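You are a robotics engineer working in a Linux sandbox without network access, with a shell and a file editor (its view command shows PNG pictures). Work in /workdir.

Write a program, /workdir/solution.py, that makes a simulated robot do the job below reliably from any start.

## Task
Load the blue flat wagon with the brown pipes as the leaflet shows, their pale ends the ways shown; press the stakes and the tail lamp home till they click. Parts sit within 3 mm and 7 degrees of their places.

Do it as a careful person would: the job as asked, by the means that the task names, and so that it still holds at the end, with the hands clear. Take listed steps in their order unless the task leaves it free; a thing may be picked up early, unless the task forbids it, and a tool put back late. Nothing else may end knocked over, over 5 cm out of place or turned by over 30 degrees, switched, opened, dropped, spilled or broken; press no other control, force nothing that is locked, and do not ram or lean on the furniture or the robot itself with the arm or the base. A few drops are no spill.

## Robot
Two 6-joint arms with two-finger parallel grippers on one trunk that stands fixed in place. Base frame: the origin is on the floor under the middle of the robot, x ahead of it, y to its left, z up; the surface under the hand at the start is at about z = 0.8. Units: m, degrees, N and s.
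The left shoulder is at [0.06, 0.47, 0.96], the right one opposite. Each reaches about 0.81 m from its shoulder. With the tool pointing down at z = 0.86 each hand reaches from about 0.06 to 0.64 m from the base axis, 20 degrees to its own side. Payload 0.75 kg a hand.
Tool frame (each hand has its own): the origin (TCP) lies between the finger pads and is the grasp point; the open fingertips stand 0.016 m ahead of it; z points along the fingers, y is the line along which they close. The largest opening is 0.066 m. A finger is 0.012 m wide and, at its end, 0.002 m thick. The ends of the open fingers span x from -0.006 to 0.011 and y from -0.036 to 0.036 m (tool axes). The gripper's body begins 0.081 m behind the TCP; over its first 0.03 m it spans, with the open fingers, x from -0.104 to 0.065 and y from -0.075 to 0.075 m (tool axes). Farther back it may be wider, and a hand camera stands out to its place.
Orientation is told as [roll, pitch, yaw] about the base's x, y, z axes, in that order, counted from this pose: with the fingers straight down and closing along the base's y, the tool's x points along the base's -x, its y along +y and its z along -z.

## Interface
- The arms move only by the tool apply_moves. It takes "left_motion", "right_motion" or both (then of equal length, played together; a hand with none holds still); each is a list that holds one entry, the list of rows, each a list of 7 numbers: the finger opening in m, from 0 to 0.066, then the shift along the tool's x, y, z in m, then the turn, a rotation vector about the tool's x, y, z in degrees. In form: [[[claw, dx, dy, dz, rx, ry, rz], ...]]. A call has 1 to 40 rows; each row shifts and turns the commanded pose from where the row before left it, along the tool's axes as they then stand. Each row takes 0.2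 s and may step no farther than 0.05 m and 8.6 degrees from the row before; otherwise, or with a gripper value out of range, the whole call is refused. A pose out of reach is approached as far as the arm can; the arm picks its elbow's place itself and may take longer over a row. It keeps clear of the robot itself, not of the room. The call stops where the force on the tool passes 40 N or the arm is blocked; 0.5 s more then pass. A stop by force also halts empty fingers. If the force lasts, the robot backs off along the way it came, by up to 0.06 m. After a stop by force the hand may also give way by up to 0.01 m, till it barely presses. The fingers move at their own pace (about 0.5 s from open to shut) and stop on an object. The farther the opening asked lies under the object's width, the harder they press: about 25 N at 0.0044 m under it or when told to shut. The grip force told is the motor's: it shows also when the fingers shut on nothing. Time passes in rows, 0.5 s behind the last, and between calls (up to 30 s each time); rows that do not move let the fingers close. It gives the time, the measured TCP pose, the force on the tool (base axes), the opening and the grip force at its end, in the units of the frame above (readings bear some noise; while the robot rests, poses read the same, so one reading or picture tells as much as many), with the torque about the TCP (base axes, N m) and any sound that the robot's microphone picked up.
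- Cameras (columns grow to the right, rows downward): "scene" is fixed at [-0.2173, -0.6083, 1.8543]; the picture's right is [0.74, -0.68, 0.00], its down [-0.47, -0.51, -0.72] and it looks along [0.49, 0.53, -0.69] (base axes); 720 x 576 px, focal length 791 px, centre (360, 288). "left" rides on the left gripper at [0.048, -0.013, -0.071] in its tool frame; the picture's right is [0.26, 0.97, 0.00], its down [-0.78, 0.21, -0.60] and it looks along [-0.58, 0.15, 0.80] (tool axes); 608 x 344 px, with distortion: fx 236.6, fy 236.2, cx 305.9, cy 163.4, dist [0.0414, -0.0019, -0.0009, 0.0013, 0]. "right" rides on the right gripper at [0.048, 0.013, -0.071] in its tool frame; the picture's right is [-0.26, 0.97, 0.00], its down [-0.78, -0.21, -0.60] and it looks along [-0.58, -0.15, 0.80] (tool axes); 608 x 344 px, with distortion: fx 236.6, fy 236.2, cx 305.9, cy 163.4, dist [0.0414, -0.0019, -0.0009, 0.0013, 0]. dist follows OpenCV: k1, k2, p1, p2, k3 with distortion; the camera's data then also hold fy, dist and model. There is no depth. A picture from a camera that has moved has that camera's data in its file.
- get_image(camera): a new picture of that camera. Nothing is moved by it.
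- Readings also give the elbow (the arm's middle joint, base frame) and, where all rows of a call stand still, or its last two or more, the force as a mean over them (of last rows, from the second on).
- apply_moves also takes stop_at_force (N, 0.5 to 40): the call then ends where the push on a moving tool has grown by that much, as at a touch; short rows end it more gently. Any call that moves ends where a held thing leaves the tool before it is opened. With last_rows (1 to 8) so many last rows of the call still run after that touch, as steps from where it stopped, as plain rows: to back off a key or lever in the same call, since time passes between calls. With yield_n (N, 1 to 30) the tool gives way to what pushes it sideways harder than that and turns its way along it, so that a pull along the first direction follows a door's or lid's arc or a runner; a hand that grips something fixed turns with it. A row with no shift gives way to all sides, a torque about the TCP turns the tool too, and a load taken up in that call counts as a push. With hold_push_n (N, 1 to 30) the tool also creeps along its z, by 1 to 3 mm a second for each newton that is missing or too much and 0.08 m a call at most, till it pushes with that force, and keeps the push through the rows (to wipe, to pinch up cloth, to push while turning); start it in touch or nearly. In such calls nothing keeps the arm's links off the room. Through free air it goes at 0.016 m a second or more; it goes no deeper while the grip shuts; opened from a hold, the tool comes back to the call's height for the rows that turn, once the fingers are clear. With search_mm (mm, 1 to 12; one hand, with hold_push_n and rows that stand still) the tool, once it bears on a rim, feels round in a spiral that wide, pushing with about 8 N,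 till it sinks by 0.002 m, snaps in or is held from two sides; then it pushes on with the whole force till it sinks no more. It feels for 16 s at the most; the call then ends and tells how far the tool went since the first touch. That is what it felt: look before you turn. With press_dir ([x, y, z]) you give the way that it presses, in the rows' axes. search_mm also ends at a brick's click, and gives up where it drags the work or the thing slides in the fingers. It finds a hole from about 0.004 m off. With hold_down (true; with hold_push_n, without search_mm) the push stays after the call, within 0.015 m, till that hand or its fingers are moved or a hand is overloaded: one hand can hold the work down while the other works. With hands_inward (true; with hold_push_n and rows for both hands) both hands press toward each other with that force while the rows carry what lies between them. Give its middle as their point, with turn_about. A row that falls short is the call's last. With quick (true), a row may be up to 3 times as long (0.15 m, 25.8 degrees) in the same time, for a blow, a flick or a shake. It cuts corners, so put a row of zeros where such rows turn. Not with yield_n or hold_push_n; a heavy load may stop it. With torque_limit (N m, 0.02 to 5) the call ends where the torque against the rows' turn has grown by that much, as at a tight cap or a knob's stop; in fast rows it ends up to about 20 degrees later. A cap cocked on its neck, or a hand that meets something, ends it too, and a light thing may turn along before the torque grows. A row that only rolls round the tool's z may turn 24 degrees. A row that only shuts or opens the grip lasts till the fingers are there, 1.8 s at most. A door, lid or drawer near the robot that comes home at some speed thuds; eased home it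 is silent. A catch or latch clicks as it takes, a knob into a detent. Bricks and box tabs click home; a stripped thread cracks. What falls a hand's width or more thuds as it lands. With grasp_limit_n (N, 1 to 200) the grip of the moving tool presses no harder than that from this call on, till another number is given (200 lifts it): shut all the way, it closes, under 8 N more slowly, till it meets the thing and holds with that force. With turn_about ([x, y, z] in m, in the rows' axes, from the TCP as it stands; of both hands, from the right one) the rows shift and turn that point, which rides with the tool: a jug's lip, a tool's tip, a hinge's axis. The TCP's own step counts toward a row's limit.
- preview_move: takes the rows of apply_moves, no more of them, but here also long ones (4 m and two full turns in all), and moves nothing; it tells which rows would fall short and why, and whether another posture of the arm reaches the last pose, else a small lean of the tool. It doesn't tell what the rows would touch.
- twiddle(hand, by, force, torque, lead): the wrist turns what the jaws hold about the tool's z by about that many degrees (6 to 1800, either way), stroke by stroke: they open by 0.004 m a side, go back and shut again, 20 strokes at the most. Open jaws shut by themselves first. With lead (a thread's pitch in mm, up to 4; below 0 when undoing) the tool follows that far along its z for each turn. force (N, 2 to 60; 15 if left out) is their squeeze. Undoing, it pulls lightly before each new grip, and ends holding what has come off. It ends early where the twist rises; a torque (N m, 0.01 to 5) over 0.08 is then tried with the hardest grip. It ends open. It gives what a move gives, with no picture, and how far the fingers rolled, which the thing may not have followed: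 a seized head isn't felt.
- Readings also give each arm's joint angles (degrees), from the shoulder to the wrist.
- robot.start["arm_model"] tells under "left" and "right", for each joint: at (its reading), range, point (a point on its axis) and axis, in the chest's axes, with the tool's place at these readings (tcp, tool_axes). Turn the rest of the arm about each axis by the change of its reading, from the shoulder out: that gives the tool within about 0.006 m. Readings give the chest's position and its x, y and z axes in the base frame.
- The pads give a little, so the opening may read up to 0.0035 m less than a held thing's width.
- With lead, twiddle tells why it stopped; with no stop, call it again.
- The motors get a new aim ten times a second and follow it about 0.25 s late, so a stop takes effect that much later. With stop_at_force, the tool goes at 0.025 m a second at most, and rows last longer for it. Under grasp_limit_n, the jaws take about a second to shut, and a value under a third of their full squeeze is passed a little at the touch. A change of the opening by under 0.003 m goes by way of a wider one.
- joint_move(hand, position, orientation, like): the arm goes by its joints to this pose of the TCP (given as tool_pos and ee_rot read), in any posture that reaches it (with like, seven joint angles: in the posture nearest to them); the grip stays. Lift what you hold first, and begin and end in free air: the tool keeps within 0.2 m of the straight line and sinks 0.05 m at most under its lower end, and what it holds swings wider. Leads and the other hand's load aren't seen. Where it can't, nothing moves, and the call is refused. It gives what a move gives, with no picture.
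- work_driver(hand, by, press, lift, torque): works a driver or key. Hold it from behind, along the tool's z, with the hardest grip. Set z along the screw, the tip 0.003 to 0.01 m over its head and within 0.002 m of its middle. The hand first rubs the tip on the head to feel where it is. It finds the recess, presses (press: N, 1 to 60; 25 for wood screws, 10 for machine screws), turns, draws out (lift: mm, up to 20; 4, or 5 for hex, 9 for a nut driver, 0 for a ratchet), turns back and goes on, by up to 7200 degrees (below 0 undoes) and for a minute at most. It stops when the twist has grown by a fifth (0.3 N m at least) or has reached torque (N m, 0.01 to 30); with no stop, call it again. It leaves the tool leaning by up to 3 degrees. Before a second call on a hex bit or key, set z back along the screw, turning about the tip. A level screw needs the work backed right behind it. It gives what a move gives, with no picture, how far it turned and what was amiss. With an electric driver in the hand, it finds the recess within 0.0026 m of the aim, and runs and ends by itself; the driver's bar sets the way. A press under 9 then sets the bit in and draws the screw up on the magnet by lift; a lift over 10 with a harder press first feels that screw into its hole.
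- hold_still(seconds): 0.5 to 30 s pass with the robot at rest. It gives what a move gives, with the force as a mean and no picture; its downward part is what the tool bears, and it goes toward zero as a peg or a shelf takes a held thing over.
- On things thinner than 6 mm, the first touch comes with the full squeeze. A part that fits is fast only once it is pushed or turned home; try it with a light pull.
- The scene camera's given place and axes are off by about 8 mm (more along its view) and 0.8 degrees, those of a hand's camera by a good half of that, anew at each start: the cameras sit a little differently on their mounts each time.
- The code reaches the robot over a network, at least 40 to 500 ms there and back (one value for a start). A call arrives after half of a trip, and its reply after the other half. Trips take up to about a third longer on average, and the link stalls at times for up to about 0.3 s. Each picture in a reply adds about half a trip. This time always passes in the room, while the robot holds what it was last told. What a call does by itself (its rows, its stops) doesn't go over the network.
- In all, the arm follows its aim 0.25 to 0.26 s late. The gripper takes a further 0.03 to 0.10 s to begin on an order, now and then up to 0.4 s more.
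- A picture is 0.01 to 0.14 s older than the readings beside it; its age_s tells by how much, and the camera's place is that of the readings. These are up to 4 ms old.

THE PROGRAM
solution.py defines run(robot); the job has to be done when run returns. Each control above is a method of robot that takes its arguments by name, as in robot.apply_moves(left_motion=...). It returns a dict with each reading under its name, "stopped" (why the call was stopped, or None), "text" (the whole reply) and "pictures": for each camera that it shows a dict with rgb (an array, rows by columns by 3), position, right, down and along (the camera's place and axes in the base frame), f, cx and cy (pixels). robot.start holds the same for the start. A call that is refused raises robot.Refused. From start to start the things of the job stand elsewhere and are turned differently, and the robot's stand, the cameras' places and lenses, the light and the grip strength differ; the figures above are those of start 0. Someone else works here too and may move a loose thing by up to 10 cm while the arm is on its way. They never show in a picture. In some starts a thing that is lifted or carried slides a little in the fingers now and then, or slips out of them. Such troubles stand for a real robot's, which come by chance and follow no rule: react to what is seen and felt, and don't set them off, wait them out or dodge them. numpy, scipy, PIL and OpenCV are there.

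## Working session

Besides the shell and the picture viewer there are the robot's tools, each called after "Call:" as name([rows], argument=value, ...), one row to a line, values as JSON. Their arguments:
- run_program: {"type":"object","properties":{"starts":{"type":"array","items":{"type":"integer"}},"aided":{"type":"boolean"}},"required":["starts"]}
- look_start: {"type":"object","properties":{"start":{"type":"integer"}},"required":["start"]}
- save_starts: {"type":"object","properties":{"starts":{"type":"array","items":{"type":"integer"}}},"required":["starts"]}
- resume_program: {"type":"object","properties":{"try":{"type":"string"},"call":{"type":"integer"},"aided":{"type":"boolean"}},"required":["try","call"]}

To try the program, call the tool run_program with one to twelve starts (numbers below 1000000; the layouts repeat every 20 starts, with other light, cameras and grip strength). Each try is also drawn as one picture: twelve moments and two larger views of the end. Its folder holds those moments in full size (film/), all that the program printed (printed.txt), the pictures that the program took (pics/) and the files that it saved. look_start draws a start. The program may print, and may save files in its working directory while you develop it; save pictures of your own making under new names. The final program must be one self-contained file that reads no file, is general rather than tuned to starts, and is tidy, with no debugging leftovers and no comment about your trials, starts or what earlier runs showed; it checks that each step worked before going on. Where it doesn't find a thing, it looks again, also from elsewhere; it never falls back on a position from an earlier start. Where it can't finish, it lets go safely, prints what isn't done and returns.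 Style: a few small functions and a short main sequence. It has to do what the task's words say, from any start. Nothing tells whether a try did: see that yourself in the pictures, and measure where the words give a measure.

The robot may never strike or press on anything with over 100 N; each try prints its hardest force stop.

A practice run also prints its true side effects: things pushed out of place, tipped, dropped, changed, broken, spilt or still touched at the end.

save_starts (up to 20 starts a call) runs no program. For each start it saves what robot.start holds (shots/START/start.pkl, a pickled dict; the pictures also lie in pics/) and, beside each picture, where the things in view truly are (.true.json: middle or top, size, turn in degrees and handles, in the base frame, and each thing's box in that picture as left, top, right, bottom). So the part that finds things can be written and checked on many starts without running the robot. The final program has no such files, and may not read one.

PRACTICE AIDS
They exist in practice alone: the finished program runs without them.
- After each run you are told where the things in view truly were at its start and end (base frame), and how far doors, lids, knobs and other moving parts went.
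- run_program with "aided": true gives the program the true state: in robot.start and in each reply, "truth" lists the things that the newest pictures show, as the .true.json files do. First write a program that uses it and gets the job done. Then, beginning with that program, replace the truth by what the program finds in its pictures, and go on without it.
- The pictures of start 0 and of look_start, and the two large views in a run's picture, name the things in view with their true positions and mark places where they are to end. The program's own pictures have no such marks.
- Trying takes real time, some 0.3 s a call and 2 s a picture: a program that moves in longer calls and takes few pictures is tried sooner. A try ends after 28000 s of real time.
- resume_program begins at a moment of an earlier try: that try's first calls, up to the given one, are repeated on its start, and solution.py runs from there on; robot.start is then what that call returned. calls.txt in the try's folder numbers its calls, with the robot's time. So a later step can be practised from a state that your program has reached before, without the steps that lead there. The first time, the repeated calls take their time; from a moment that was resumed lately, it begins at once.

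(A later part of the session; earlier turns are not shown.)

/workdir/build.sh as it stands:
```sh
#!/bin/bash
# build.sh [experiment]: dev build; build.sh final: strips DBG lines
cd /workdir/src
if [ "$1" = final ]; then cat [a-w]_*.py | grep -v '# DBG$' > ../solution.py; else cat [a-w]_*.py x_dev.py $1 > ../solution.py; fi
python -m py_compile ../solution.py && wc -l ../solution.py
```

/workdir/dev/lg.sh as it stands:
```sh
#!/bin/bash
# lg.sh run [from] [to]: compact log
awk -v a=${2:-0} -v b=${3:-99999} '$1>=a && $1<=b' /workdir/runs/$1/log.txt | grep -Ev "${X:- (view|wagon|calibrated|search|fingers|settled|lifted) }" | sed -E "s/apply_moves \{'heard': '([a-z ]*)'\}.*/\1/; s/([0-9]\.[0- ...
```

Call:
resume_program(try="019_start68", call=80, aided=true)

```text
start 68: the program ran to its end; ended at 474 s after 85 calls; force stops 0; side effects: none; picture: runs/033_start68/film.png
truly, at the start (base frame, m): brown pipe middle [0.38, -0.03, 0.83], turned -90.0 degrees; brown pipe middle [0.427, -0.03, 0.83], turned -90.0 degrees; wooden saddle middle [0.479, 0.26, 0.82], turned -160.0 degrees; wooden saddle middle [0.628, 0.191, 0.82], turned -149.0 degrees; brown pipe middle [0.474, -0.03, 0.83], turned -90.0 degrees; brown pipe middle [0.521, -0.03, 0.83], turned -90.0 degrees; wooden saddle middle [0.398, 0.214, 0.82], turned -46.0 degrees; wooden saddle middle [0.388, 0.083, 0.82], turned -108.0 degrees; brown pipe middle [0.568, -0.03, 0.83], turned -90.0 degrees; brown pipe middle [0.615, -0.03, 0.83], turned -90.0 degrees; yellow stake middle [0.4, 0.425, 0.854], turned -90.0 degrees; yellow stake middle [0.4, 0.379, 0.854], turned -90.0 degrees; yellow stake middle [0.4, 0.333, 0.854], turned -90.0 degrees; yellow stake middle [0.4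, 0.287, 0.854], turned -90.0 degrees; red tail lamp middle [0.38, 0.518, 0.826], turned 18.0 degrees; blue flat wagon middle [0.542, 0.196, 0.855], turned -90.0 degrees
truly, at the end (base frame, m): brown pipe middle [0.38, -0.03, 0.83], turned -90.0 degrees; brown pipe middle [0.427, -0.03, 0.83], turned -90.0 degrees; wooden saddle middle [0.479, 0.26, 0.82], turned -160.0 degrees; wooden saddle middle [0.401, 0.133, 0.82], turned -124.0 degrees; brown pipe middle [0.474, -0.03, 0.83], turned -90.0 degrees; brown pipe middle [0.521, -0.03, 0.83], turned -90.0 degrees; wooden saddle middle [0.398, 0.214, 0.82], turned -46.0 degrees; wooden saddle middle [0.382, 0.086, 0.82], turned -107.0 degrees; brown pipe middle [0.568, -0.03, 0.83], turned -90.0 degrees; brown pipe middle [0.615, -0.03, 0.83], turned -90.0 degrees; yellow stake middle [0.4, 0.425, 0.854], turned -90.0 degrees; yellow stake middle [0.4, 0.379, 0.854], turned -90.0 degrees; yellow stake middle [0.4, 0.333, 0.854], turned -90.0 degrees; yellow stake middle [0.4, 0.287, 0.854], turned -90.0 degrees; red tail lamp middle [0.38, 0.518, 0.826], turned 18.0 degrees; leaflet middle [0.543, 0.546, 0.947], turned -90.0 degrees
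truly, parts that move: signal arm turns from 0 (shut) to 45 (open) degrees: -0 at the start, -0 to -0 on the way, -0 at the end; green locomotive second wheelset turns from 0 (shut) to 360 (open) degrees: -0 at the start, -0 to -0 on the way, -0 at the end; blue flat wagon second wheelset turns from 0 (shut) to 360 (open) degrees: 1 at the start, 1 to 1 on the way, 1 at the end
[([-144.0, 19.0, 6.0], 0), ([-63.0, 65.0, 6.0], 0), ([-154.0, -113.0, 6.0], 6), ([-93.0, -160.0, 9.0], 90)]
Setback: the left arm was stopped (stopped in row 15 (left hand): the held thing left the tool; the commanded pose is now the measured one).
[([-144.0, 19.0, 6.0], 0), ([-63.0, 65.0, 6.0], 0), ([-154.0, -113.0, 6.0], 6), ([-94.0, -156.0, 10.0], 90)]
[([-144.0, 19.0, 6.0], 0), ([-63.0, 65.0, 6.0], 0), ([-154.0, -113.0, 6.0], 6), ([-140.0, -64.0, 7.0], 0)]
```

```bash
cd /workdir; X=" (view|wagon|calibrated|search|fingers|settled|local|rolls|propped|spot|found) " W=170 dev/lg.sh 033_start68 | head -24; ./build.sh y_s69.py
```

```text
33 pinch left 1.23 .21 [27.51 -69.31 -5.77 -14.65 17.29] 18.66 9.29 20.36
33 pinch right 3.12 .76 [43.21 81.89 6.62 -35.79 20.98] 19.13 19.32 21.22
33 plan saddle left 10.76 False [29.93 9.3 -.1] [-93.14 -159.58 8.62] [-142 -64 9] [.17 -.06 .98]
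38 before saddle [-.17 .43 -.01] .75 .94
44 gripped 12.9 2 [-.54 .95 -1.61] [1.9 -2.4 .2]
44 way out [-8.13 66.44 -0 -0 0 -10.62] 3.58 31.9 [4.54 13.97 14.97 18 18 18] [-4.74 -.55 1.22 12.96 19.88 30.84]
45 reply apply_moves {'stopped': 'stopped in row 15 (left hand): the held thing left the tool; the commanded pose is now the measured one', 'stopped in row 15 (left hand)
49 SETBACK the left arm was stopped (stopped in row 15 (left hand): the held thing left the tool; the commanded pose is now the measured one)
58 pinch left 1.42 .06 [36.69 -84.32 -4.04 -6.22 17.96] 17.51 -6.74 24.32
58 pinch right 2.24 .4 [48.82 85.96 -.03 -37.68 17.93] 19.61 16.5 21.94
58 plan saddle left 10.11 False [37.84 9.94 .1] [-94.46 -155.71 10.26] [-142 -64 9] [-.16 -.08 .98]
64 before saddle [.66 .2 .03] .58 .89
69 gripped 12.1 1 [1.11 .27 -.47] [1.6 -.5 4.5]
69 way out [7.97 .46 0 -0 0 -5.8] 1.96 3.26 [8.26 11.46 14.07 18 18 18] [.13 1.44 1.61 7.78 18.7 31.25]
70 lifted 12.1 [.4 .8 -2.6]
72 lower [10 -.5] [1.41 .03 2.16] [-2.6 -.1 6.8]
1969 ../solution.py
```

Call:
resume_program(try="019_start69", call=75, aided=true)

```text
start 69: the program ran to its end; ended at 362 s after 58 calls; force stops 0; side effects: none; picture: runs/034_start69/film.png
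truly, at the start (base frame, m): brown pipe middle [0.28, -0.13, 0.83], turned -90.0 degrees; brown pipe middle [0.327, -0.13, 0.83], turned -90.0 degrees; wooden saddle middle [0.386, 0.013, 0.82], turned -2.0 degrees; wooden saddle middle [0.314, 0.08, 0.82], turned -90.0 degrees; brown pipe middle [0.374, -0.13, 0.83], turned -90.0 degrees; brown pipe middle [0.421, -0.13, 0.83], turned -90.0 degrees; wooden saddle middle [0.314, 0.032, 0.82], turned -90.0 degrees; wooden saddle middle [0.314, -0.016, 0.82], turned -90.0 degrees; brown pipe middle [0.468, -0.13, 0.83], turned -90.0 degrees; brown pipe middle [0.515, -0.13, 0.83], turned -90.0 degrees; yellow stake middle [0.3, 0.325, 0.854], turned -90.0 degrees; yellow stake middle [0.3, 0.279, 0.854], turned -90.0 degrees; yellow stake middle [0.3, 0.233, 0.854], turned -90.0 degrees; yellow stake middle [0.3, 0.187, 0.854], turned -90.0 degrees; red tail lamp middle [0.353, 0.17, 0.826], turned 172.0 degrees; blue flat wagon middle [0.442, 0.096, 0.855], turned -90.0 degrees
truly, at the end (base frame, m): brown pipe middle [0.28, -0.13, 0.83], turned -90.0 degrees; brown pipe middle [0.327, -0.13, 0.83], turned -90.0 degrees; wooden saddle middle [0.299, 0.142, 0.82], turned -122.0 degrees; wooden saddle middle [0.295, 0.083, 0.82], turned -82.0 degrees; brown pipe middle [0.374, -0.13, 0.83], turned -90.0 degrees; brown pipe middle [0.421, -0.13, 0.83], turned -90.0 degrees; wooden saddle middle [0.287, 0.03, 0.82], turned -92.0 degrees; wooden saddle middle [0.314, -0.017, 0.82], turned -92.0 degrees; brown pipe middle [0.468, -0.13, 0.83], turned -90.0 degrees; brown pipe middle [0.515, -0.13, 0.83], turned -90.0 degrees; yellow stake middle [0.3, 0.325, 0.854], turned -90.0 degrees; yellow stake middle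 [0.3, 0.279, 0.854], turned -90.0 degrees; yellow stake middle [0.3, 0.233, 0.854], turned -90.0 degrees; yellow stake middle [0.3, 0.187, 0.854], turned -90.0 degrees; red tail lamp middle [0.353, 0.17, 0.826], turned 172.0 degrees; leaflet middle [0.443, 0.446, 0.947], turned -90.0 degrees
truly, parts that move: blue flat wagon second wheelset turns from 0 (shut) to 360 (open) degrees: 0 at the start, -1.5 to 0 on the way, -1.5 at the end; signal arm turns from 0 (shut) to 45 (open) degrees: -0 at the start, -0 to -0 on the way, -0 at the end
[([-128.0, -15.0, 6.0], 0), ([-131.0, -63.0, 6.0], 0), ([-128.0, -111.0, 6.0], 0), ([-68.0, -66.0, 12.0], 93)]
[([-128.0, -15.0, 6.0], 0), ([-131.0, -63.0, 6.0], 0), ([-128.0, -111.0, 6.0], 0), ([-143.0, 47.0, 7.0], 0)]
```

```bash
cd /workdir; ./build.sh y_s86.py
```

```text
1969 ../solution.py
```

Call:
resume_program(try="026_start86", call=74, aided=true)

```text
start 86: the program ran to its end; ended at 281 s after 26 calls; force stops 0; side effects: none; picture: runs/035_start86/film.png
truly, at the start (base frame, m): brown pipe middle [0.33, -0.13, 0.83], turned -90.0 degrees; brown pipe middle [0.377, -0.13, 0.83], turned -90.0 degrees; wooden saddle middle [0.366, 0.115, 0.82], turned 81.0 degrees; wooden saddle middle [0.364, 0.08, 0.82], turned -90.0 degrees; brown pipe middle [0.424, -0.13, 0.83], turned -90.0 degrees; brown pipe middle [0.471, -0.13, 0.83], turned -90.0 degrees; wooden saddle middle [0.565, 0.018, 0.82], turned 36.0 degrees; wooden saddle middle [0.349, 0.018, 0.82], turned -100.0 degrees; brown pipe middle [0.518, -0.13, 0.83], turned -90.0 degrees; brown pipe middle [0.565, -0.13, 0.83], turned -90.0 degrees; yellow stake middle [0.35, 0.325, 0.854], turned -90.0 degrees; yellow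 stake middle [0.35, 0.279, 0.854], turned -90.0 degrees; yellow stake middle [0.35, 0.233, 0.854], turned -90.0 degrees; yellow stake middle [0.35, 0.187, 0.854], turned -90.0 degrees; red tail lamp middle [0.35, 0.38, 0.826], turned -90.0 degrees; blue flat wagon middle [0.492, 0.096, 0.855], turned -90.0 degrees
truly, at the end (base frame, m): brown pipe middle [0.33, -0.13, 0.83], turned -90.0 degrees; brown pipe middle [0.377, -0.13, 0.83], turned -90.0 degrees; wooden saddle middle [0.366, 0.115, 0.82], turned 81.0 degrees; wooden saddle middle [0.364, 0.08, 0.82], turned -90.0 degrees; brown pipe middle [0.424, -0.13, 0.83], turned -90.0 degrees; brown pipe middle [0.471, -0.13, 0.83], turned -90.0 degrees; wooden saddle middle [0.622, 0.048, 0.806], turned 155.0 degrees; wooden saddle middle [0.349, 0.018, 0.82], turned -100.0 degrees; brown pipe middle [0.518, -0.13, 0.83], turned -90.0 degrees; brown pipe middle [0.565, -0.13, 0.83], turned -90.0 degrees; yellow stake middle [0.35, 0.325, 0.854], turned -90.0 degrees; yellow stake middle [0.35, 0.279, 0.854], turned -90.0 degrees; yellow stake middle [0.35, 0.233, 0.854], turned -90.0 degrees; yellow stake middle [0.35, 0.187, 0.854], turned -90.0 degrees; red tail lamp middle [0.35, 0.38, 0.826], turned -90.0 degrees; leaflet middle [0.493, 0.446, 0.947], turned -90.0 degrees
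truly, parts that move: signal arm turns from 0 (shut) to 45 (open) degrees: -0 at the start, -0 to -0 on the way, -0 at the end; signal lever turns from 0 (shut) to 45 (open) degrees: -0 at the start, -0 to -0 on the way, -0 at the end
[([-128.0, -15.0, 5.0], 0), ([-126.0, 19.0, 6.0], 0), ([-143.0, -78.0, 6.0], 0), ([131.0, -47.0, -9.0], 7)]
```

```bash
cd /workdir; mkdir -p old/exp; mv src/y_*.py old/exp/; cp -r src old/src_036; ./build.sh
```

```text
1941 ../solution.py
```

Call:
run_program(starts=[126,127,129,130,132,133,134,135,136,137,138,139])

```text
start 126: the program ran to its end; ended at 966 s after 422 calls; force stops 0; side effects: none; picture: runs/036_start126/film.png
truly, at the start (base frame, m): brown pipe middle [0.33, -0.13, 0.83], turned -90.0 degrees; brown pipe middle [0.377, -0.13, 0.83], turned -90.0 degrees; wooden saddle middle [0.366, 0.115, 0.82], turned 81.0 degrees; wooden saddle middle [0.364, 0.08, 0.82], turned -90.0 degrees; brown pipe middle [0.424, -0.13, 0.83], turned -90.0 degrees; brown pipe middle [0.471, -0.13, 0.83], turned -90.0 degrees; wooden saddle middle [0.565, 0.018, 0.82], turned 36.0 degrees; wooden saddle middle [0.349, 0.018, 0.82], turned -100.0 degrees; brown pipe middle [0.518, -0.13, 0.83], turned -90.0 degrees; brown pipe middle [0.565, -0.13, 0.83], turned -90.0 degrees; yellow stake middle [0.35, 0.325, 0.854], turned -90.0 degrees; yellow stake middle [0.35, 0.279, 0.854], turned -90.0 degrees; yellow stake middle [0.35, 0.233, 0.854], turned -90.0 degrees; yellow stake middle [0.35, 0.187, 0.854], turned -90.0 degrees; red tail lamp middle [0.35, 0.38, 0.826], turned -90.0 degrees; blue flat wagon middle [0.492, 0.096, 0.855], turned -90.0 degrees
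truly, at the end (base frame, m): brown pipe middle [0.51, 0.094, 0.881], turned -90.0 degrees; brown pipe middle [0.473, 0.096, 0.881], turned -90.0 degrees; wooden saddle middle [0.493, 0.137, 0.898], turned 90.0 degrees; wooden saddle middle [0.492, 0.138, 0.925], turned -90.0 degrees; brown pipe middle [0.511, 0.095, 0.908], turned 90.0 degrees; brown pipe middle [0.474, 0.096, 0.908], turned 90.0 degrees; wooden saddle middle [0.492, 0.053, 0.898], turned -90.0 degrees; wooden saddle middle [0.492, 0.054, 0.925], turned -90.0 degrees; brown pipe middle [0.474, 0.096, 0.935], turned -90.0 degrees; brown pipe middle [0.511, 0.097, 0.935], turned -90.0 degrees; yellow stake middle [0.454, 0.053, 0.906], turned -114.0 degrees; yellow stake middle [0.454, 0.137, 0.906], turned -89.0 degrees; yellow stake middle [0.53, 0.053, 0.906], turned -126.0 degrees; red tail lamp middle [0.492, -0.004, 0.879], turned -103.0 degrees; leaflet middle [0.493, 0.446, 0.947], turned -90.0 degrees; pipe loading board middle [0.447, 0.22, 0.831], turned -90.0 degrees
truly, parts that move: blue flat wagon first wheelset turns from 0 (shut) to 360 (open) degrees: -0 at the start, -2.7 to 1.4 on the way, -1.4 at the end; signal arm turns from 0 (shut) to 45 (open) degrees: -0 at the start, -0 to -0 on the way, -0 at the end; signal lever turns from 0 (shut) to 45 (open) degrees: -0 at the start, -0 to -0 on the way, -0 at the end; blue flat wagon second wheelset turns from 0 (shut) to 360 (open) degrees: -1 at the start, -1 to 1.7 on the way, -0.3 at the end
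966 422 90

start 127: the program ran to its end; ended at 1106 s after 476 calls; force stops 0; side effects: none; picture: runs/036_start127/film.png
truly, at the start (base frame, m): brown pipe middle [0.33, -0.13, 0.83], turned -90.0 degrees; brown pipe middle [0.377, -0.13, 0.83], turned -90.0 degrees; wooden saddle middle [0.378, 0.139, 0.82], turned -124.0 degrees; wooden saddle middle [0.364, 0.08, 0.82], turned -90.0 degrees; brown pipe middle [0.424, -0.13, 0.83], turned -90.0 degrees; brown pipe middle [0.471, -0.13, 0.83], turned -90.0 degrees; wooden saddle middle [0.364, 0.032, 0.82], turned -90.0 degrees; wooden saddle middle [0.577, 0.09, 0.82], turned -9.0 degrees; brown pipe middle [0.518, -0.13, 0.83], turned -90.0 degrees; brown pipe middle [0.566, -0.042, 0.828], turned -91.0 degrees; yellow stake middle [0.35, 0.325, 0.854], turned -90.0 degrees; yellow stake middle [0.35, 0.279, 0.854], turned -90.0 degrees; yellow stake middle [0.35, 0.233, 0.854], turned -90.0 degrees; yellow stake middle [0.35, 0.187, 0.854], turned -90.0 degrees; red tail lamp middle [0.384, 0.208, 0.826], turned -70.0 degrees; blue flat wagon middle [0.492, 0.096, 0.855], turned -90.0 degrees
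truly, at the end (base frame, m): brown pipe middle [0.511, 0.094, 0.881], turned -90.0 degrees; brown pipe middle [0.474, 0.094, 0.882], turned -90.0 degrees; wooden saddle middle [0.492, 0.136, 0.898], turned -90.0 degrees; wooden saddle middle [0.492, 0.053, 0.925], turned -90.0 degrees; brown pipe middle [0.511, 0.096, 0.908], turned 90.0 degrees; brown pipe middle [0.474, 0.094, 0.908], turned 90.0 degrees; wooden saddle middle [0.492, 0.052, 0.898], turned -90.0 degrees; wooden saddle middle [0.492, 0.137, 0.925], turned 90.0 degrees; brown pipe middle [0.51, 0.094, 0.935], turned -90.0 degrees; brown pipe middle [0.473, 0.096, 0.935], turned -90.0 degrees; yellow stake middle [0.454, 0.053, 0.906], turned -114.0 degrees; yellow stake middle [0.454, 0.137, 0.906], turned -90.0 degrees; yellow stake middle [0.53, 0.053, 0.906], turned -126.0 degrees; red tail lamp middle [0.493, -0.004, 0.879], turned 1.0 degrees; leaflet middle [0.493, 0.446, 0.947], turned -90.0 degrees; pipe loading board middle [0.447, 0.22, 0.831], turned -90.0 degrees
truly, parts that move: blue flat wagon first wheelset turns from 0 (shut) to 360 (open) degrees: -0 at the start, -0 to -0 on the way, -0 at the end; signal arm turns from 0 (shut) to 45 (open) degrees: -0 at the start, -0 to -0 on the way, -0 at the end; blue flat wagon second wheelset turns from 0 (shut) to 360 (open) degrees: 0 at the start, -0.2 to 5.2 on the way, 5.2 at the end; signal lever turns from 0 (shut) to 45 (open) degrees: -0 at the start, -0 to -0 on the way, -0 at the end
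1106 476 90

start 129: the program ran to its end; ended at 1188 s after 461 calls; force stops 0; side effects: none; picture: runs/036_start129/film.png
truly, at the start (base frame, m): brown pipe middle [0.28, -0.13, 0.83], turned -90.0 degrees; brown pipe middle [0.327, -0.13, 0.83], turned -90.0 degrees; wooden saddle middle [0.386, 0.013, 0.82], turned -1.0 degrees; wooden saddle middle [0.314, 0.08, 0.82], turned -90.0 degrees; brown pipe middle [0.374, -0.13, 0.83], turned -90.0 degrees; brown pipe middle [0.421, -0.13, 0.83], turned -90.0 degrees; wooden saddle middle [0.314, 0.032, 0.82], turned -90.0 degrees; wooden saddle middle [0.314, -0.016, 0.82], turned -90.0 degrees; brown pipe middle [0.468, -0.13, 0.83], turned -90.0 degrees; brown pipe middle [0.515, -0.13, 0.83], turned -90.0 degrees; yellow stake middle [0.3, 0.325, 0.854], turned -90.0 degrees; yellow stake middle [0.3, 0.279, 0.854], turned -90.0 degrees; yellow stake middle [0.3, 0.233, 0.854], turned -90.0 degrees; yellow stake middle [0.3, 0.187, 0.854], turned -90.0 degrees; red tail lamp middle [0.353, 0.17, 0.826], turned 172.0 degrees; blue flat wagon middle [0.442, 0.096, 0.855], turned -90.0 degrees
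truly, at the end (base frame, m): brown pipe middle [0.461, 0.095, 0.882], turned -90.0 degrees; brown pipe middle [0.424, 0.094, 0.881], turned -90.0 degrees; wooden saddle middle [0.443, 0.137, 0.925], turned 90.0 degrees; wooden saddle middle [0.443, 0.053, 0.898], turned -90.0 degrees; brown pipe middle [0.461, 0.096, 0.908], turned 90.0 degrees; brown pipe middle [0.424, 0.096, 0.908], turned 90.0 degrees; wooden saddle middle [0.442, 0.137, 0.898], turned -90.0 degrees; wooden saddle middle [0.443, 0.054, 0.925], turned -90.0 degrees; brown pipe middle [0.425, 0.094, 0.935], turned -90.0 degrees; brown pipe middle [0.462, 0.098, 0.935], turned -90.0 degrees; yellow stake middle [0.404, 0.137, 0.906], turned -102.0 degrees; yellow stake middle [0.405, 0.053, 0.906], turned -103.0 degrees; yellow stake middle [0.481, 0.054, 0.906], turned -102.0 degrees; yellow stake middle [0.48, 0.138, 0.906], turned -101.0 degrees; red tail lamp middle [0.443, -0.003, 0.879], turned -176.0 degrees; leaflet middle [0.443, 0.446, 0.947], turned -90.0 degrees
truly, parts that move: blue flat wagon first wheelset turns from 0 (shut) to 360 (open) degrees: -0 at the start, -0 to 2.5 on the way, 1.3 at the end; blue flat wagon second wheelset turns from 0 (shut) to 360 (open) degrees: 0 at the start, -1.7 to 3 on the way, -1.4 at the end; signal lever turns from 0 (shut) to 45 (open) degrees: -0 at the start, -0 to -0 on the way, -0 at the end
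Setback: the fingers did not get the saddle.
1188 461 96

start 130: the program ran to its end; ended at 969 s after 425 calls; force stops 0; side effects: none; picture: runs/036_start130/film.png
truly, at the start (base frame, m): brown pipe middle [0.28, -0.13, 0.83], turned -90.0 degrees; brown pipe middle [0.327, -0.13, 0.83], turned -90.0 degrees; wooden saddle middle [0.519, 0.091, 0.82], turned -16.0 degrees; wooden saddle middle [0.303, 0.118, 0.82], turned -156.0 degrees; brown pipe middle [0.374, -0.13, 0.83], turned -90.0 degrees; brown pipe middle [0.421, -0.13, 0.83], turned -90.0 degrees; wooden saddle middle [0.314, 0.032, 0.82], turned -90.0 degrees; wooden saddle middle [0.314, -0.016, 0.82], turned -90.0 degrees; brown pipe middle [0.468, -0.13, 0.83], turned -90.0 degrees; brown pipe middle [0.515, -0.13, 0.83], turned -90.0 degrees; yellow stake middle [0.3, 0.325, 0.854], turned -90.0 degrees; yellow stake middle [0.3, 0.279, 0.854], turned -90.0 degrees; yellow stake middle [0.3, 0.233, 0.854], turned -90.0 degrees; yellow stake middle [0.3, 0.187, 0.854], turned -90.0 degrees; red tail lamp middle [0.35, 0.125, 0.826], turned -48.0 degrees; blue flat wagon middle [0.442, 0.096, 0.855], turned -90.0 degrees
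truly, at the end (base frame, m): brown pipe middle [0.461, 0.097, 0.882], turned -90.0 degrees; brown pipe middle [0.424, 0.096, 0.882], turned -90.0 degrees; wooden saddle middle [0.442, 0.138, 0.925], turned 90.0 degrees; wooden saddle middle [0.443, 0.054, 0.898], turned -90.0 degrees; brown pipe middle [0.461, 0.096, 0.908], turned 90.0 degrees; brown pipe middle [0.424, 0.097, 0.909], turned 90.0 degrees; wooden saddle middle [0.443, 0.054, 0.925], turned -90.0 degrees; wooden saddle middle [0.442, 0.137, 0.898], turned -90.0 degrees; brown pipe middle [0.424, 0.094, 0.935], turned -90.0 degrees; brown pipe middle [0.461, 0.096, 0.935], turned -90.0 degrees; yellow stake middle [0.405, 0.053, 0.906], turned -103.0 degrees; yellow stake middle [0.481, 0.054, 0.906], turned -103.0 degrees; yellow stake middle [0.48, 0.138, 0.906], turned -102.0 degrees; yellow stake middle [0.404, 0.137, 0.906], turned -89.0 degrees; red tail lamp middle [0.443, -0.004, 0.879], turned -35.0 degrees; leaflet middle [0.443, 0.446, 0.947], turned -90.0 degrees
truly, parts that move: signal arm turns from 0 (shut) to 45 (open) degrees: -0 at the start, -0 to -0 on the way, -0 at the end; signal lever turns from 0 (shut) to 45 (open) degrees: -0 at the start, -0 to -0 on the way, -0 at the end; blue flat wagon second wheelset turns from 0 (shut) to 360 (open) degrees: -0.1 at the start, -4.5 to -0.1 on the way, -4.5 at the end
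969 425 88

start 132: the program ran to its end; ended at 1223 s after 493 calls; force stops 0; side effects: none; picture: runs/036_start132/film.png
truly, at the start (base frame, m): brown pipe middle [0.33, -0.13, 0.83], turned -90.0 degrees; brown pipe middle [0.377, -0.13, 0.83], turned -90.0 degrees; wooden saddle middle [0.577, -0.005, 0.82], turned -123.0 degrees; wooden saddle middle [0.364, 0.08, 0.82], turned -90.0 degrees; brown pipe middle [0.424, -0.13, 0.83], turned -90.0 degrees; brown pipe middle [0.471, -0.13, 0.83], turned -90.0 degrees; wooden saddle middle [0.364, 0.032, 0.82], turned -90.0 degrees; wooden saddle middle [0.393, 0.114, 0.82], turned -97.0 degrees; brown pipe middle [0.518, -0.13, 0.83], turned -90.0 degrees; brown pipe middle [0.565, -0.13, 0.83], turned -90.0 degrees; yellow stake middle [0.35, 0.325, 0.854], turned -90.0 degrees; yellow stake middle [0.35, 0.279, 0.854], turned -90.0 degrees; yellow stake middle [0.35, 0.233, 0.854], turned -90.0 degrees; yellow stake middle [0.35, 0.187, 0.854], turned -90.0 degrees; red tail lamp middle [0.352, 0.414, 0.826], turned -116.0 degrees; blue flat wagon middle [0.492, 0.096, 0.855], turned -90.0 degrees
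truly, at the end (base frame, m): brown pipe middle [0.511, 0.095, 0.882], turned -90.0 degrees; brown pipe middle [0.474, 0.094, 0.881], turned -90.0 degrees; wooden saddle middle [0.493, 0.053, 0.898], turned -90.0 degrees; wooden saddle middle [0.492, 0.137, 0.898], turned -90.0 degrees; brown pipe middle [0.511, 0.096, 0.908], turned 90.0 degrees; brown pipe middle [0.474, 0.095, 0.908], turned 90.0 degrees; wooden saddle middle [0.492, 0.138, 0.925], turned -89.0 degrees; wooden saddle middle [0.493, 0.054, 0.925], turned -89.0 degrees; brown pipe middle [0.474, 0.096, 0.935], turned -89.0 degrees; brown pipe middle [0.511, 0.096, 0.935], turned -89.0 degrees; yellow stake middle [0.455, 0.053, 0.906], turned -113.0 degrees; yellow stake middle [0.531, 0.054, 0.906], turned -89.0 degrees; yellow stake middle [0.454, 0.137, 0.906], turned -77.0 degrees; red tail lamp middle [0.493, -0.004, 0.879], turned -139.0 degrees; leaflet middle [0.493, 0.446, 0.947], turned -90.0 degrees; pipe loading board middle [0.447, 0.22, 0.831], turned -90.0 degrees
truly, parts that move: blue flat wagon second wheelset turns from 0 (shut) to 360 (open) degrees: 0 at the start, -1.9 to 3 on the way, -1.9 at the end; signal arm turns from 0 (shut) to 45 (open) degrees: -0 at the start, -0 to -0 on the way, -0 at the end; signal lever turns from 0 (shut) to 45 (open) degrees: -0 at the start, -0 to -0 on the way, -0 at the end; blue flat wagon first wheelset turns from 0 (shut) to 360 (open) degrees: -0.9 at the start, -0.9 to 0.9 on the way, 0.9 at the end
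1223 493 95

start 133: the program ran to its end; ended at 3537 s after 1582 calls; force stops 0; side effects: none; picture: runs/036_start133/film.png
truly, at the start (base frame, m): brown pipe middle [0.38, -0.13, 0.83], turned -90.0 degrees; brown pipe middle [0.427, -0.13, 0.83], turned -90.0 degrees; wooden saddle middle [0.453, 0.143, 0.82], turned 67.0 degrees; wooden saddle middle [0.414, 0.08, 0.82], turned -90.0 degrees; brown pipe middle [0.474, -0.13, 0.83], turned -90.0 degrees; brown pipe middle [0.521, -0.13, 0.83], turned -90.0 degrees; wooden saddle middle [0.39, 0.017, 0.82], turned 99.0 degrees; wooden saddle middle [0.414, -0.016, 0.82], turned -90.0 degrees; brown pipe middle [0.635, 0.044, 0.825], turned 74.0 degrees; brown pipe middle [0.629, -0.153, 0.825], turned -35.0 degrees; yellow stake middle [0.4, 0.325, 0.854], turned -90.0 degrees; yellow stake middle [0.4, 0.279, 0.854], turned -90.0 degrees; yellow stake middle [0.4, 0.233, 0.854], turned -90.0 degrees; yellow stake middle [0.4, 0.187, 0.854], turned -90.0 degrees; red tail lamp middle [0.409, 0.423, 0.826], turned -15.0 degrees; blue flat wagon middle [0.542, 0.096, 0.855], turned -90.0 degrees
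truly, at the end (base frame, m): brown pipe middle [0.379, -0.129, 0.83], turned -90.0 degrees; brown pipe middle [0.426, -0.129, 0.83], turned -90.0 degrees; wooden saddle middle [0.399, 0.13, 0.82], turned 90.0 degrees; brown pipe middle [0.473, -0.129, 0.83], turned -90.0 degrees; brown pipe middle [0.52, -0.129, 0.83], turned -90.0 degrees; wooden saddle middle [0.389, 0.018, 0.82], turned 99.0 degrees; wooden saddle middle [0.413, -0.016, 0.82], turned -90.0 degrees; brown pipe middle [0.69, 0.027, 0.812], turned 87.0 degrees; brown pipe middle [0.628, -0.152, 0.825], turned -35.0 degrees; yellow stake middle [0.397, 0.365, 0.825], turned -6.0 degrees; yellow stake middle [0.414, 0.243, 0.823], turned -132.0 degrees; yellow stake middle [0.41, 0.268, 0.818], turned -47.0 degrees; red tail lamp middle [0.408, 0.423, 0.826], turned -15.0 degrees; leaflet middle [0.542, 0.446, 0.947], turned -90.0 degrees; pipe loading board middle [0.496, 0.221, 0.831], turned -90.0 degrees
truly, parts that move: blue flat wagon second wheelset turns from 0 (shut) to 360 (open) degrees: 0 at the start, -8.8 to 0 on the way, -8.8 at the end; signal arm turns from 0 (shut) to 45 (open) degrees: -0 at the start, -0 to -0 on the way, -0 at the end; green locomotive second wheelset turns from 0 (shut) to 360 (open) degrees: -0 at the start, -0 to -0 on the way, -0 at the end; blue flat wagon first wheelset turns from 0 (shut) to 360 (open) degrees: -48.7 at the start, -49.3 to -48.6 on the way, -49.3 at the end
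Setback: the fingers did not get the pipe.
Setback: the fingers did not get the pipe.
Setback: the fingers did not get the pipe.
Setback: the fingers did not get the pipe.
Setback: the fingers did not get the pipe.
Setback: the fingers did not get the pipe.
Setback: the stake does not go in.
Setback: the stake does not go in.
Setback: the stake does not go in.
Setback: the stake does not go in.
Setback: the stake does not go in.
Setback: the stake does not go in.
Setback: the stake does not go in.
Setback: the stake is not where it was.
Setback: the fingers did not get the stake.
Setback: the stake does not go in.
Setback: the stake does not go in.
Setback: the stake does not go in.
Setback: the stake does not go in.
Setback: the stake does not go in.
Not finished: a stake could not be put in place. Still to go on the wagon: stake, stake, stake, stake, pipe, pipe, saddle, saddle, pipe, pipe, saddle, saddle, pipe, pipe, lamp.
3537 1582 243

start 134: the program ran to its end; ended at 1089 s after 472 calls; force stops 0; side effects: none; picture: runs/036_start134/film.png
truly, at the start (base frame, m): brown pipe middle [0.28, -0.08, 0.83], turned -90.0 degrees; brown pipe middle [0.327, -0.08, 0.83], turned -90.0 degrees; wooden saddle middle [0.314, 0.178, 0.82], turned -90.0 degrees; wooden saddle middle [0.314, 0.13, 0.82], turned -90.0 degrees; brown pipe middle [0.374, -0.08, 0.83], turned -90.0 degrees; brown pipe middle [0.421, -0.08, 0.83], turned -90.0 degrees; wooden saddle middle [0.314, 0.082, 0.82], turned -90.0 degrees; wooden saddle middle [0.515, 0.053, 0.82], turned 28.0 degrees; brown pipe middle [0.468, -0.08, 0.83], turned -90.0 degrees; brown pipe middle [0.515, -0.08, 0.83], turned -90.0 degrees; yellow stake middle [0.3, 0.375, 0.854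], turned -90.0 degrees; yellow stake middle [0.3, 0.329, 0.854], turned -90.0 degrees; yellow stake middle [0.3, 0.283, 0.854], turned -90.0 degrees; yellow stake middle [0.3, 0.237, 0.854], turned -90.0 degrees; red tail lamp middle [0.31, 0.514, 0.826], turned -107.0 degrees; signal arm middle [0.561, -0.108, 1.0], turned to -0.0 degrees (shut 0.0, open 45.0)
truly, at the end (base frame, m): brown pipe middle [0.461, 0.144, 0.882], turned -90.0 degrees; brown pipe middle [0.424, 0.145, 0.881], turned -90.0 degrees; wooden saddle middle [0.442, 0.103, 0.925], turned -91.0 degrees; wooden saddle middle [0.442, 0.103, 0.898], turned -90.0 degrees; brown pipe middle [0.461, 0.144, 0.908], turned 90.0 degrees; brown pipe middle [0.424, 0.145, 0.908], turned 90.0 degrees; wooden saddle middle [0.443, 0.187, 0.925], turned -91.0 degrees; wooden saddle middle [0.443, 0.187, 0.898], turned 90.0 degrees; brown pipe middle [0.461, 0.145, 0.935], turned -91.0 degrees; brown pipe middle [0.424, 0.146, 0.935], turned -91.0 degrees; yellow stake middle [0.404, 0.103, 0.906], turned -112.0 degrees; yellow stake middle [0.405, 0.187, 0.906], turned -90.0 degrees; yellow stake middle [0.48, 0.103, 0.906], turned -102.0 degrees; yellow stake middle [0.481, 0.187, 0.906], turned -90.0 degrees; red tail lamp middle [0.442, 0.046, 0.879], turned 133.0 degrees; leaflet middle [0.443, 0.496, 0.947], turned -90.0 degrees
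truly, parts that move: signal arm turns from 0 (shut) to 45 (open) degrees: -0 at the start, -0 to -0 on the way, -0 at the end; blue flat wagon second wheelset turns from 0 (shut) to 360 (open) degrees: 0 at the start, -1.5 to 2.4 on the way, 0.4 at the end; signal lever turns from 0 (shut) to 45 (open) degrees: -0 at the start, -0 to -0 on the way, -0 at the end
Setback: the fingers did not get the saddle.
1089 472 107

start 135: the program ran to its end; ended at 1250 s after 466 calls; force stops 0; side effects: none; picture: runs/036_start135/film.png
truly, at the start (base frame, m): brown pipe middle [0.38, -0.08, 0.83], turned -90.0 degrees; brown pipe middle [0.427, -0.08, 0.83], turned -90.0 degrees; wooden saddle middle [0.414, 0.178, 0.82], turned -90.0 degrees; wooden saddle middle [0.414, 0.13, 0.82], turned -90.0 degrees; brown pipe middle [0.474, -0.08, 0.83], turned -90.0 degrees; brown pipe middle [0.521, -0.08, 0.83], turned -90.0 degrees; wooden saddle middle [0.414, 0.082, 0.82], turned -90.0 degrees; wooden saddle middle [0.445, 0.02, 0.82], turned 94.0 degrees; brown pipe middle [0.568, -0.08, 0.83], turned -90.0 degrees; brown pipe middle [0.615, -0.08, 0.83], turned -90.0 degrees; yellow stake middle [0.4, 0.375, 0.854], turned -90.0 degrees; yellow stake middle [0.4, 0.329, 0.854], turned -90.0 degrees; yellow stake middle [0.4, 0.283, 0.854], turned -90.0 degrees; yellow stake middle [0.4, 0.237, 0.854], turned -90.0 degrees; red tail lamp middle [0.393, 0.47, 0.826], turned -32.0 degrees; pipe loading board middle [0.497, 0.27, 0.831], turned -90.0 degrees
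truly, at the end (base frame, m): brown pipe middle [0.56, 0.145, 0.882], turned -90.0 degrees; brown pipe middle [0.523, 0.145, 0.881], turned -90.0 degrees; wooden saddle middle [0.542, 0.187, 0.898], turned -90.0 degrees; wooden saddle middle [0.542, 0.103, 0.925], turned -91.0 degrees; brown pipe middle [0.56, 0.142, 0.908], turned 90.0 degrees; brown pipe middle [0.523, 0.145, 0.908], turned 90.0 degrees; wooden saddle middle [0.541, 0.102, 0.898], turned -90.0 degrees; wooden saddle middle [0.542, 0.186, 0.925], turned 89.0 degrees; brown pipe middle [0.56, 0.146, 0.935], turned -91.0 degrees; brown pipe middle [0.523, 0.145, 0.935], turned -91.0 degrees; yellow stake middle [0.503, 0.103, 0.906], turned -114.0 degrees; yellow stake middle [0.58, 0.186, 0.906], turned -55.0 degrees; yellow stake middle [0.504, 0.187, 0.906], turned -90.0 degrees; yellow stake middle [0.579, 0.102, 0.906], turned -114.0 degrees; red tail lamp middle [0.541, 0.046, 0.879], turned -104.0 degrees; leaflet middle [0.543, 0.496, 0.947], turned -90.0 degrees
truly, parts that move: signal arm turns from 0 (shut) to 45 (open) degrees: -0 at the start, -0 to -0 on the way, -0 at the end; blue flat wagon second wheelset turns from 0 (shut) to 360 (open) degrees: 0 at the start, -0.7 to 2.8 on the way, 2.3 at the end; signal lever turns from 0 (shut) to 45 (open) degrees: -0 at the start, -0 to -0 on the way, -0 at the end
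Setback: the left arm was stopped (stopped in row 1 (left hand): the held thing left the tool; the commanded pose is now the measured one).
1250 466 85

start 136: the program ran to its end; ended at 902 s after 343 calls; force stops 0; side effects: none; picture: runs/036_start136/film.png
truly, at the start (base frame, m): brown pipe middle [0.28, -0.13, 0.83], turned -90.0 degrees; brown pipe middle [0.327, -0.13, 0.83], turned -90.0 degrees; wooden saddle middle [0.354, 0.154, 0.82], turned 44.0 degrees; wooden saddle middle [0.281, 0.069, 0.82], turned 80.0 degrees; brown pipe middle [0.374, -0.13, 0.83], turned -90.0 degrees; brown pipe middle [0.421, -0.13, 0.83], turned -90.0 degrees; wooden saddle middle [0.304, 0.022, 0.82], turned -97.0 degrees; brown pipe middle [0.468, -0.13, 0.83], turned -90.0 degrees; brown pipe middle [0.515, -0.13, 0.83], turned -90.0 degrees; yellow stake middle [0.3, 0.325, 0.854], turned -90.0 degrees; yellow stake middle [0.3, 0.279, 0.854], turned -90.0 degrees; yellow stake middle [0.3, 0.233, 0.854], turned -90.0 degrees; yellow stake middle [0.3, 0.187, 0.854], turned -90.0 degrees; red tail lamp middle [0.282, 0.43, 0.826], turned 48.0 degrees; blue flat wagon first wheelset middle [0.442, 0.161, 0.837], turned to -0.0 degrees (shut 0.0, open 360.0); pipe loading board middle [0.397, 0.22, 0.831], turned -90.0 degrees
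truly, at the end (base frame, m): brown pipe middle [0.46, 0.095, 0.881], turned -90.0 degrees; brown pipe middle [0.423, 0.095, 0.881], turned -90.0 degrees; wooden saddle middle [0.442, 0.137, 0.898], turned 90.0 degrees; wooden saddle middle [0.442, 0.053, 0.898], turned 90.0 degrees; brown pipe middle [0.46, 0.097, 0.908], turned 90.0 degrees; brown pipe middle [0.423, 0.096, 0.908], turned 90.0 degrees; wooden saddle middle [0.503, 0.117, 0.82], turned -169.0 degrees; wooden saddle middle [0.441, 0.053, 0.925], turned -90.0 degrees; brown pipe middle [0.468, -0.13, 0.83], turned -90.0 degrees; brown pipe middle [0.515, -0.13, 0.83], turned -90.0 degrees; yellow stake middle [0.403, 0.054, 0.906], turned -102.0 degrees; yellow stake middle [0.479, 0.053, 0.906], turned -90.0 degrees; yellow stake middle [0.48, 0.137, 0.906], turned -101.0 degrees; yellow stake middle [0.404, 0.138, 0.906], turned -90.0 degrees; red tail lamp middle [0.282, 0.43, 0.826], turned 48.0 degrees; leaflet middle [0.443, 0.446, 0.947], turned -90.0 degrees
truly, parts that move: blue flat wagon first wheelset turns from 0 (shut) to 360 (open) degrees: -0 at the start, -0 to 2.4 on the way, 2.4 at the end; blue flat wagon second wheelset turns from 0 (shut) to 360 (open) degrees: 0 at the start, -2 to 3.3 on the way, 0.2 at the end; signal arm turns from 0 (shut) to 45 (open) degrees: -0 at the start, -0 to -0 on the way, -0 at the end; signal lever turns from 0 (shut) to 45 (open) degrees: -0 at the start, -0 to -0 on the way, -0 at the end
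Setback: the left arm was stopped (stopped in row 3 (left hand): the held thing left the tool; the commanded pose is now the measured one).
Not finished: no saddle can be brought to its place. Still to go on the wagon: saddle, pipe, pipe, lamp.
902 343 92

start 137: the program ran to its end; ended at 1077 s after 423 calls; force stops 0; side effects: none; picture: runs/036_start137/film.png
truly, at the start (base frame, m): brown pipe middle [0.33, -0.08, 0.83], turned -90.0 degrees; brown pipe middle [0.377, -0.08, 0.83], turned -90.0 degrees; wooden saddle middle [0.406, 0.213, 0.82], turned -15.0 degrees; wooden saddle middle [0.364, 0.13, 0.82], turned -90.0 degrees; brown pipe middle [0.424, -0.08, 0.83], turned -90.0 degrees; brown pipe middle [0.471, -0.08, 0.83], turned -90.0 degrees; wooden saddle middle [0.334, 0.084, 0.82], turned 73.0 degrees; wooden saddle middle [0.364, 0.034, 0.82], turned -90.0 degrees; brown pipe middle [0.518, -0.08, 0.83], turned -90.0 degrees; brown pipe middle [0.565, -0.08, 0.83], turned -90.0 degrees; yellow stake middle [0.35, 0.375, 0.854], turned -90.0 degrees; yellow stake middle [0.35, 0.329, 0.854], turned -90.0 degrees; yellow stake middle [0.35, 0.283, 0.854], turned -90.0 degrees; yellow stake middle [0.35, 0.237, 0.854], turned -90.0 degrees; red tail lamp middle [0.352, 0.406, 0.826], turned 98.0 degrees; blue flat wagon middle [0.492, 0.146, 0.855], turned -90.0 degrees
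truly, at the end (base frame, m): brown pipe middle [0.51, 0.146, 0.881], turned -90.0 degrees; brown pipe middle [0.473, 0.145, 0.881], turned -90.0 degrees; wooden saddle middle [0.491, 0.103, 0.925], turned 89.0 degrees; wooden saddle middle [0.492, 0.186, 0.925], turned -91.0 degrees; brown pipe middle [0.51, 0.144, 0.908], turned 90.0 degrees; brown pipe middle [0.473, 0.145, 0.908], turned 90.0 degrees; wooden saddle middle [0.491, 0.103, 0.898], turned 90.0 degrees; wooden saddle middle [0.491, 0.187, 0.898], turned -90.0 degrees; brown pipe middle [0.51, 0.143, 0.935], turned -91.0 degrees; brown pipe middle [0.473, 0.144, 0.935], turned -91.0 degrees; yellow stake middle [0.453, 0.103, 0.906], turned -115.0 degrees; yellow stake middle [0.529, 0.103, 0.906], turned -95.0 degrees; yellow stake middle [0.53, 0.187, 0.906], turned -114.0 degrees; yellow stake middle [0.454, 0.187, 0.906], turned -89.0 degrees; red tail lamp middle [0.491, 0.046, 0.879], turned 75.0 degrees; leaflet middle [0.493, 0.496, 0.947], turned -90.0 degrees
truly, parts that move: blue flat wagon second wheelset turns from 0 (shut) to 360 (open) degrees: 0 at the start, -0.6 to 2.9 on the way, 2.9 at the end; signal arm turns from 0 (shut) to 45 (open) degrees: -0 at the start, -0 to -0 on the way, -0 at the end; signal lever turns from 0 (shut) to 45 (open) degrees: -0 at the start, -0 to -0 on the way, -0 at the end
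1077 423 77

start 138: the program ran to its end; ended at 1150 s after 494 calls; force stops 0; side effects: none; picture: runs/036_start138/film.png
truly, at the start (base frame, m): brown pipe middle [0.33, -0.13, 0.83], turned -90.0 degrees; brown pipe middle [0.377, -0.13, 0.83], turned -90.0 degrees; wooden saddle middle [0.391, 0.162, 0.82], turned 5.0 degrees; wooden saddle middle [0.364, 0.08, 0.82], turned -90.0 degrees; brown pipe middle [0.424, -0.13, 0.83], turned -90.0 degrees; brown pipe middle [0.471, -0.13, 0.83], turned -90.0 degrees; wooden saddle middle [0.364, 0.032, 0.82], turned -90.0 degrees; wooden saddle middle [0.364, -0.016, 0.82], turned -90.0 degrees; brown pipe middle [0.518, -0.13, 0.83], turned -90.0 degrees; brown pipe middle [0.565, -0.13, 0.83], turned -90.0 degrees; yellow stake middle [0.35, 0.325, 0.854], turned -90.0 degrees; yellow stake middle [0.35, 0.279, 0.854], turned -90.0 degrees; yellow stake middle [0.35, 0.233, 0.854], turned -90.0 degrees; yellow stake middle [0.35, 0.187, 0.854], turned -90.0 degrees; red tail lamp middle [0.367, 0.475, 0.826], turned -134.0 degrees; blue flat wagon middle [0.492, 0.096, 0.855], turned -90.0 degrees
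truly, at the end (base frame, m): brown pipe middle [0.511, 0.096, 0.881], turned -90.0 degrees; brown pipe middle [0.474, 0.095, 0.881], turned -90.0 degrees; wooden saddle middle [0.492, 0.136, 0.925], turned 90.0 degrees; wooden saddle middle [0.492, 0.137, 0.898], turned -90.0 degrees; brown pipe middle [0.511, 0.095, 0.908], turned 90.0 degrees; brown pipe middle [0.474, 0.095, 0.908], turned 90.0 degrees; wooden saddle middle [0.492, 0.052, 0.925], turned -90.0 degrees; wooden saddle middle [0.492, 0.053, 0.898], turned -90.0 degrees; brown pipe middle [0.51, 0.094, 0.935], turned -90.0 degrees; brown pipe middle [0.473, 0.096, 0.935], turned -90.0 degrees; yellow stake middle [0.454, 0.053, 0.906], turned -101.0 degrees; yellow stake middle [0.454, 0.137, 0.906], turned -102.0 degrees; yellow stake middle [0.53, 0.053, 0.906], turned -101.0 degrees; yellow stake middle [0.53, 0.137, 0.906], turned -113.0 degrees; red tail lamp middle [0.492, -0.004, 0.879], turned 132.0 degrees; leaflet middle [0.493, 0.446, 0.947], turned -90.0 degrees
truly, parts that move: signal arm turns from 0 (shut) to 45 (open) degrees: -0 at the start, -0 to -0 on the way, -0 at the end; blue flat wagon first wheelset turns from 0 (shut) to 360 (open) degrees: -0 at the start, -0 to -0 on the way, -0 at the end; signal lever turns from 0 (shut) to 45 (open) degrees: -0 at the start, -0 to -0 on the way, -0 at the end; blue flat wagon second wheelset turns from 0 (shut) to 360 (open) degrees: 2.7 at the start, 2.7 to 2.8 on the way, 2.8 at the end
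1150 494 84

start 139: the program ran to its end; ended at 1254 s after 551 calls; force stops 0; side effects: none; picture: runs/036_start139/film.png
truly, at the start (base frame, m): brown pipe middle [0.28, -0.08, 0.83], turned -90.0 degrees; brown pipe middle [0.327, -0.08, 0.83], turned -90.0 degrees; wooden saddle middle [0.314, 0.178, 0.82], turned -90.0 degrees; wooden saddle middle [0.314, 0.13, 0.82], turned -90.0 degrees; brown pipe middle [0.374, -0.107, 0.83], turned -90.0 degrees; brown pipe middle [0.421, -0.08, 0.83], turned -90.0 degrees; wooden saddle middle [0.514, 0.076, 0.82], turned 9.0 degrees; wooden saddle middle [0.29, 0.083, 0.82], turned -80.0 degrees; brown pipe middle [0.468, -0.08, 0.83], turned -90.0 degrees; brown pipe middle [0.515, -0.08, 0.83], turned -90.0 degrees; yellow stake middle [0.3, 0.375, 0.854], turned -90.0 degrees; yellow stake middle [0.3, 0.329, 0.854], turned -90.0 degrees; yellow stake middle [0.3, 0.283, 0.854], turned -90.0 degrees; yellow stake middle [0.3, 0.237, 0.854], turned -90.0 degrees; red tail lamp middle [0.324, 0.465, 0.826], turned -145.0 degrees; signal arm middle [0.561, -0.108, 1.0], turned to -0.0 degrees (shut 0.0, open 45.0)
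truly, at the end (base frame, m): brown pipe middle [0.46, 0.144, 0.882], turned -90.0 degrees; brown pipe middle [0.423, 0.145, 0.882], turned -90.0 degrees; wooden saddle middle [0.441, 0.187, 0.925], turned -90.0 degrees; wooden saddle middle [0.441, 0.103, 0.925], turned -90.0 degrees; brown pipe middle [0.459, 0.145, 0.908], turned 90.0 degrees; brown pipe middle [0.422, 0.144, 0.908], turned 90.0 degrees; wooden saddle middle [0.441, 0.103, 0.898], turned 90.0 degrees; wooden saddle middle [0.441, 0.186, 0.898], turned -90.0 degrees; brown pipe middle [0.46, 0.144, 0.935], turned -90.0 degrees; brown pipe middle [0.423, 0.144, 0.935], turned -90.0 degrees; yellow stake middle [0.403, 0.103, 0.906], turned -114.0 degrees; yellow stake middle [0.404, 0.187, 0.906], turned -88.0 degrees; yellow stake middle [0.479, 0.102, 0.906], turned -114.0 degrees; yellow stake middle [0.48, 0.186, 0.906], turned -102.0 degrees; red tail lamp middle [0.441, 0.045, 0.879], turned -168.0 degrees; leaflet middle [0.443, 0.496, 0.947], turned -90.0 degrees
truly, parts that move: signal arm turns from 0 (shut) to 45 (open) degrees: -0 at the start, -0 to -0 on the way, -0 at the end; signal lever turns from 0 (shut) to 45 (open) degrees: -0 at the start, -0 to -0 on the way, -0 at the end; blue flat wagon second wheelset turns from 0 (shut) to 360 (open) degrees: -1.3 at the start, -1.3 to 3.6 on the way, 3.4 at the end
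Setback: the fingers did not get the saddle.
Setback: the fingers did not get the saddle.
Setback: the fingers did not get the saddle.
1254 551 134
```

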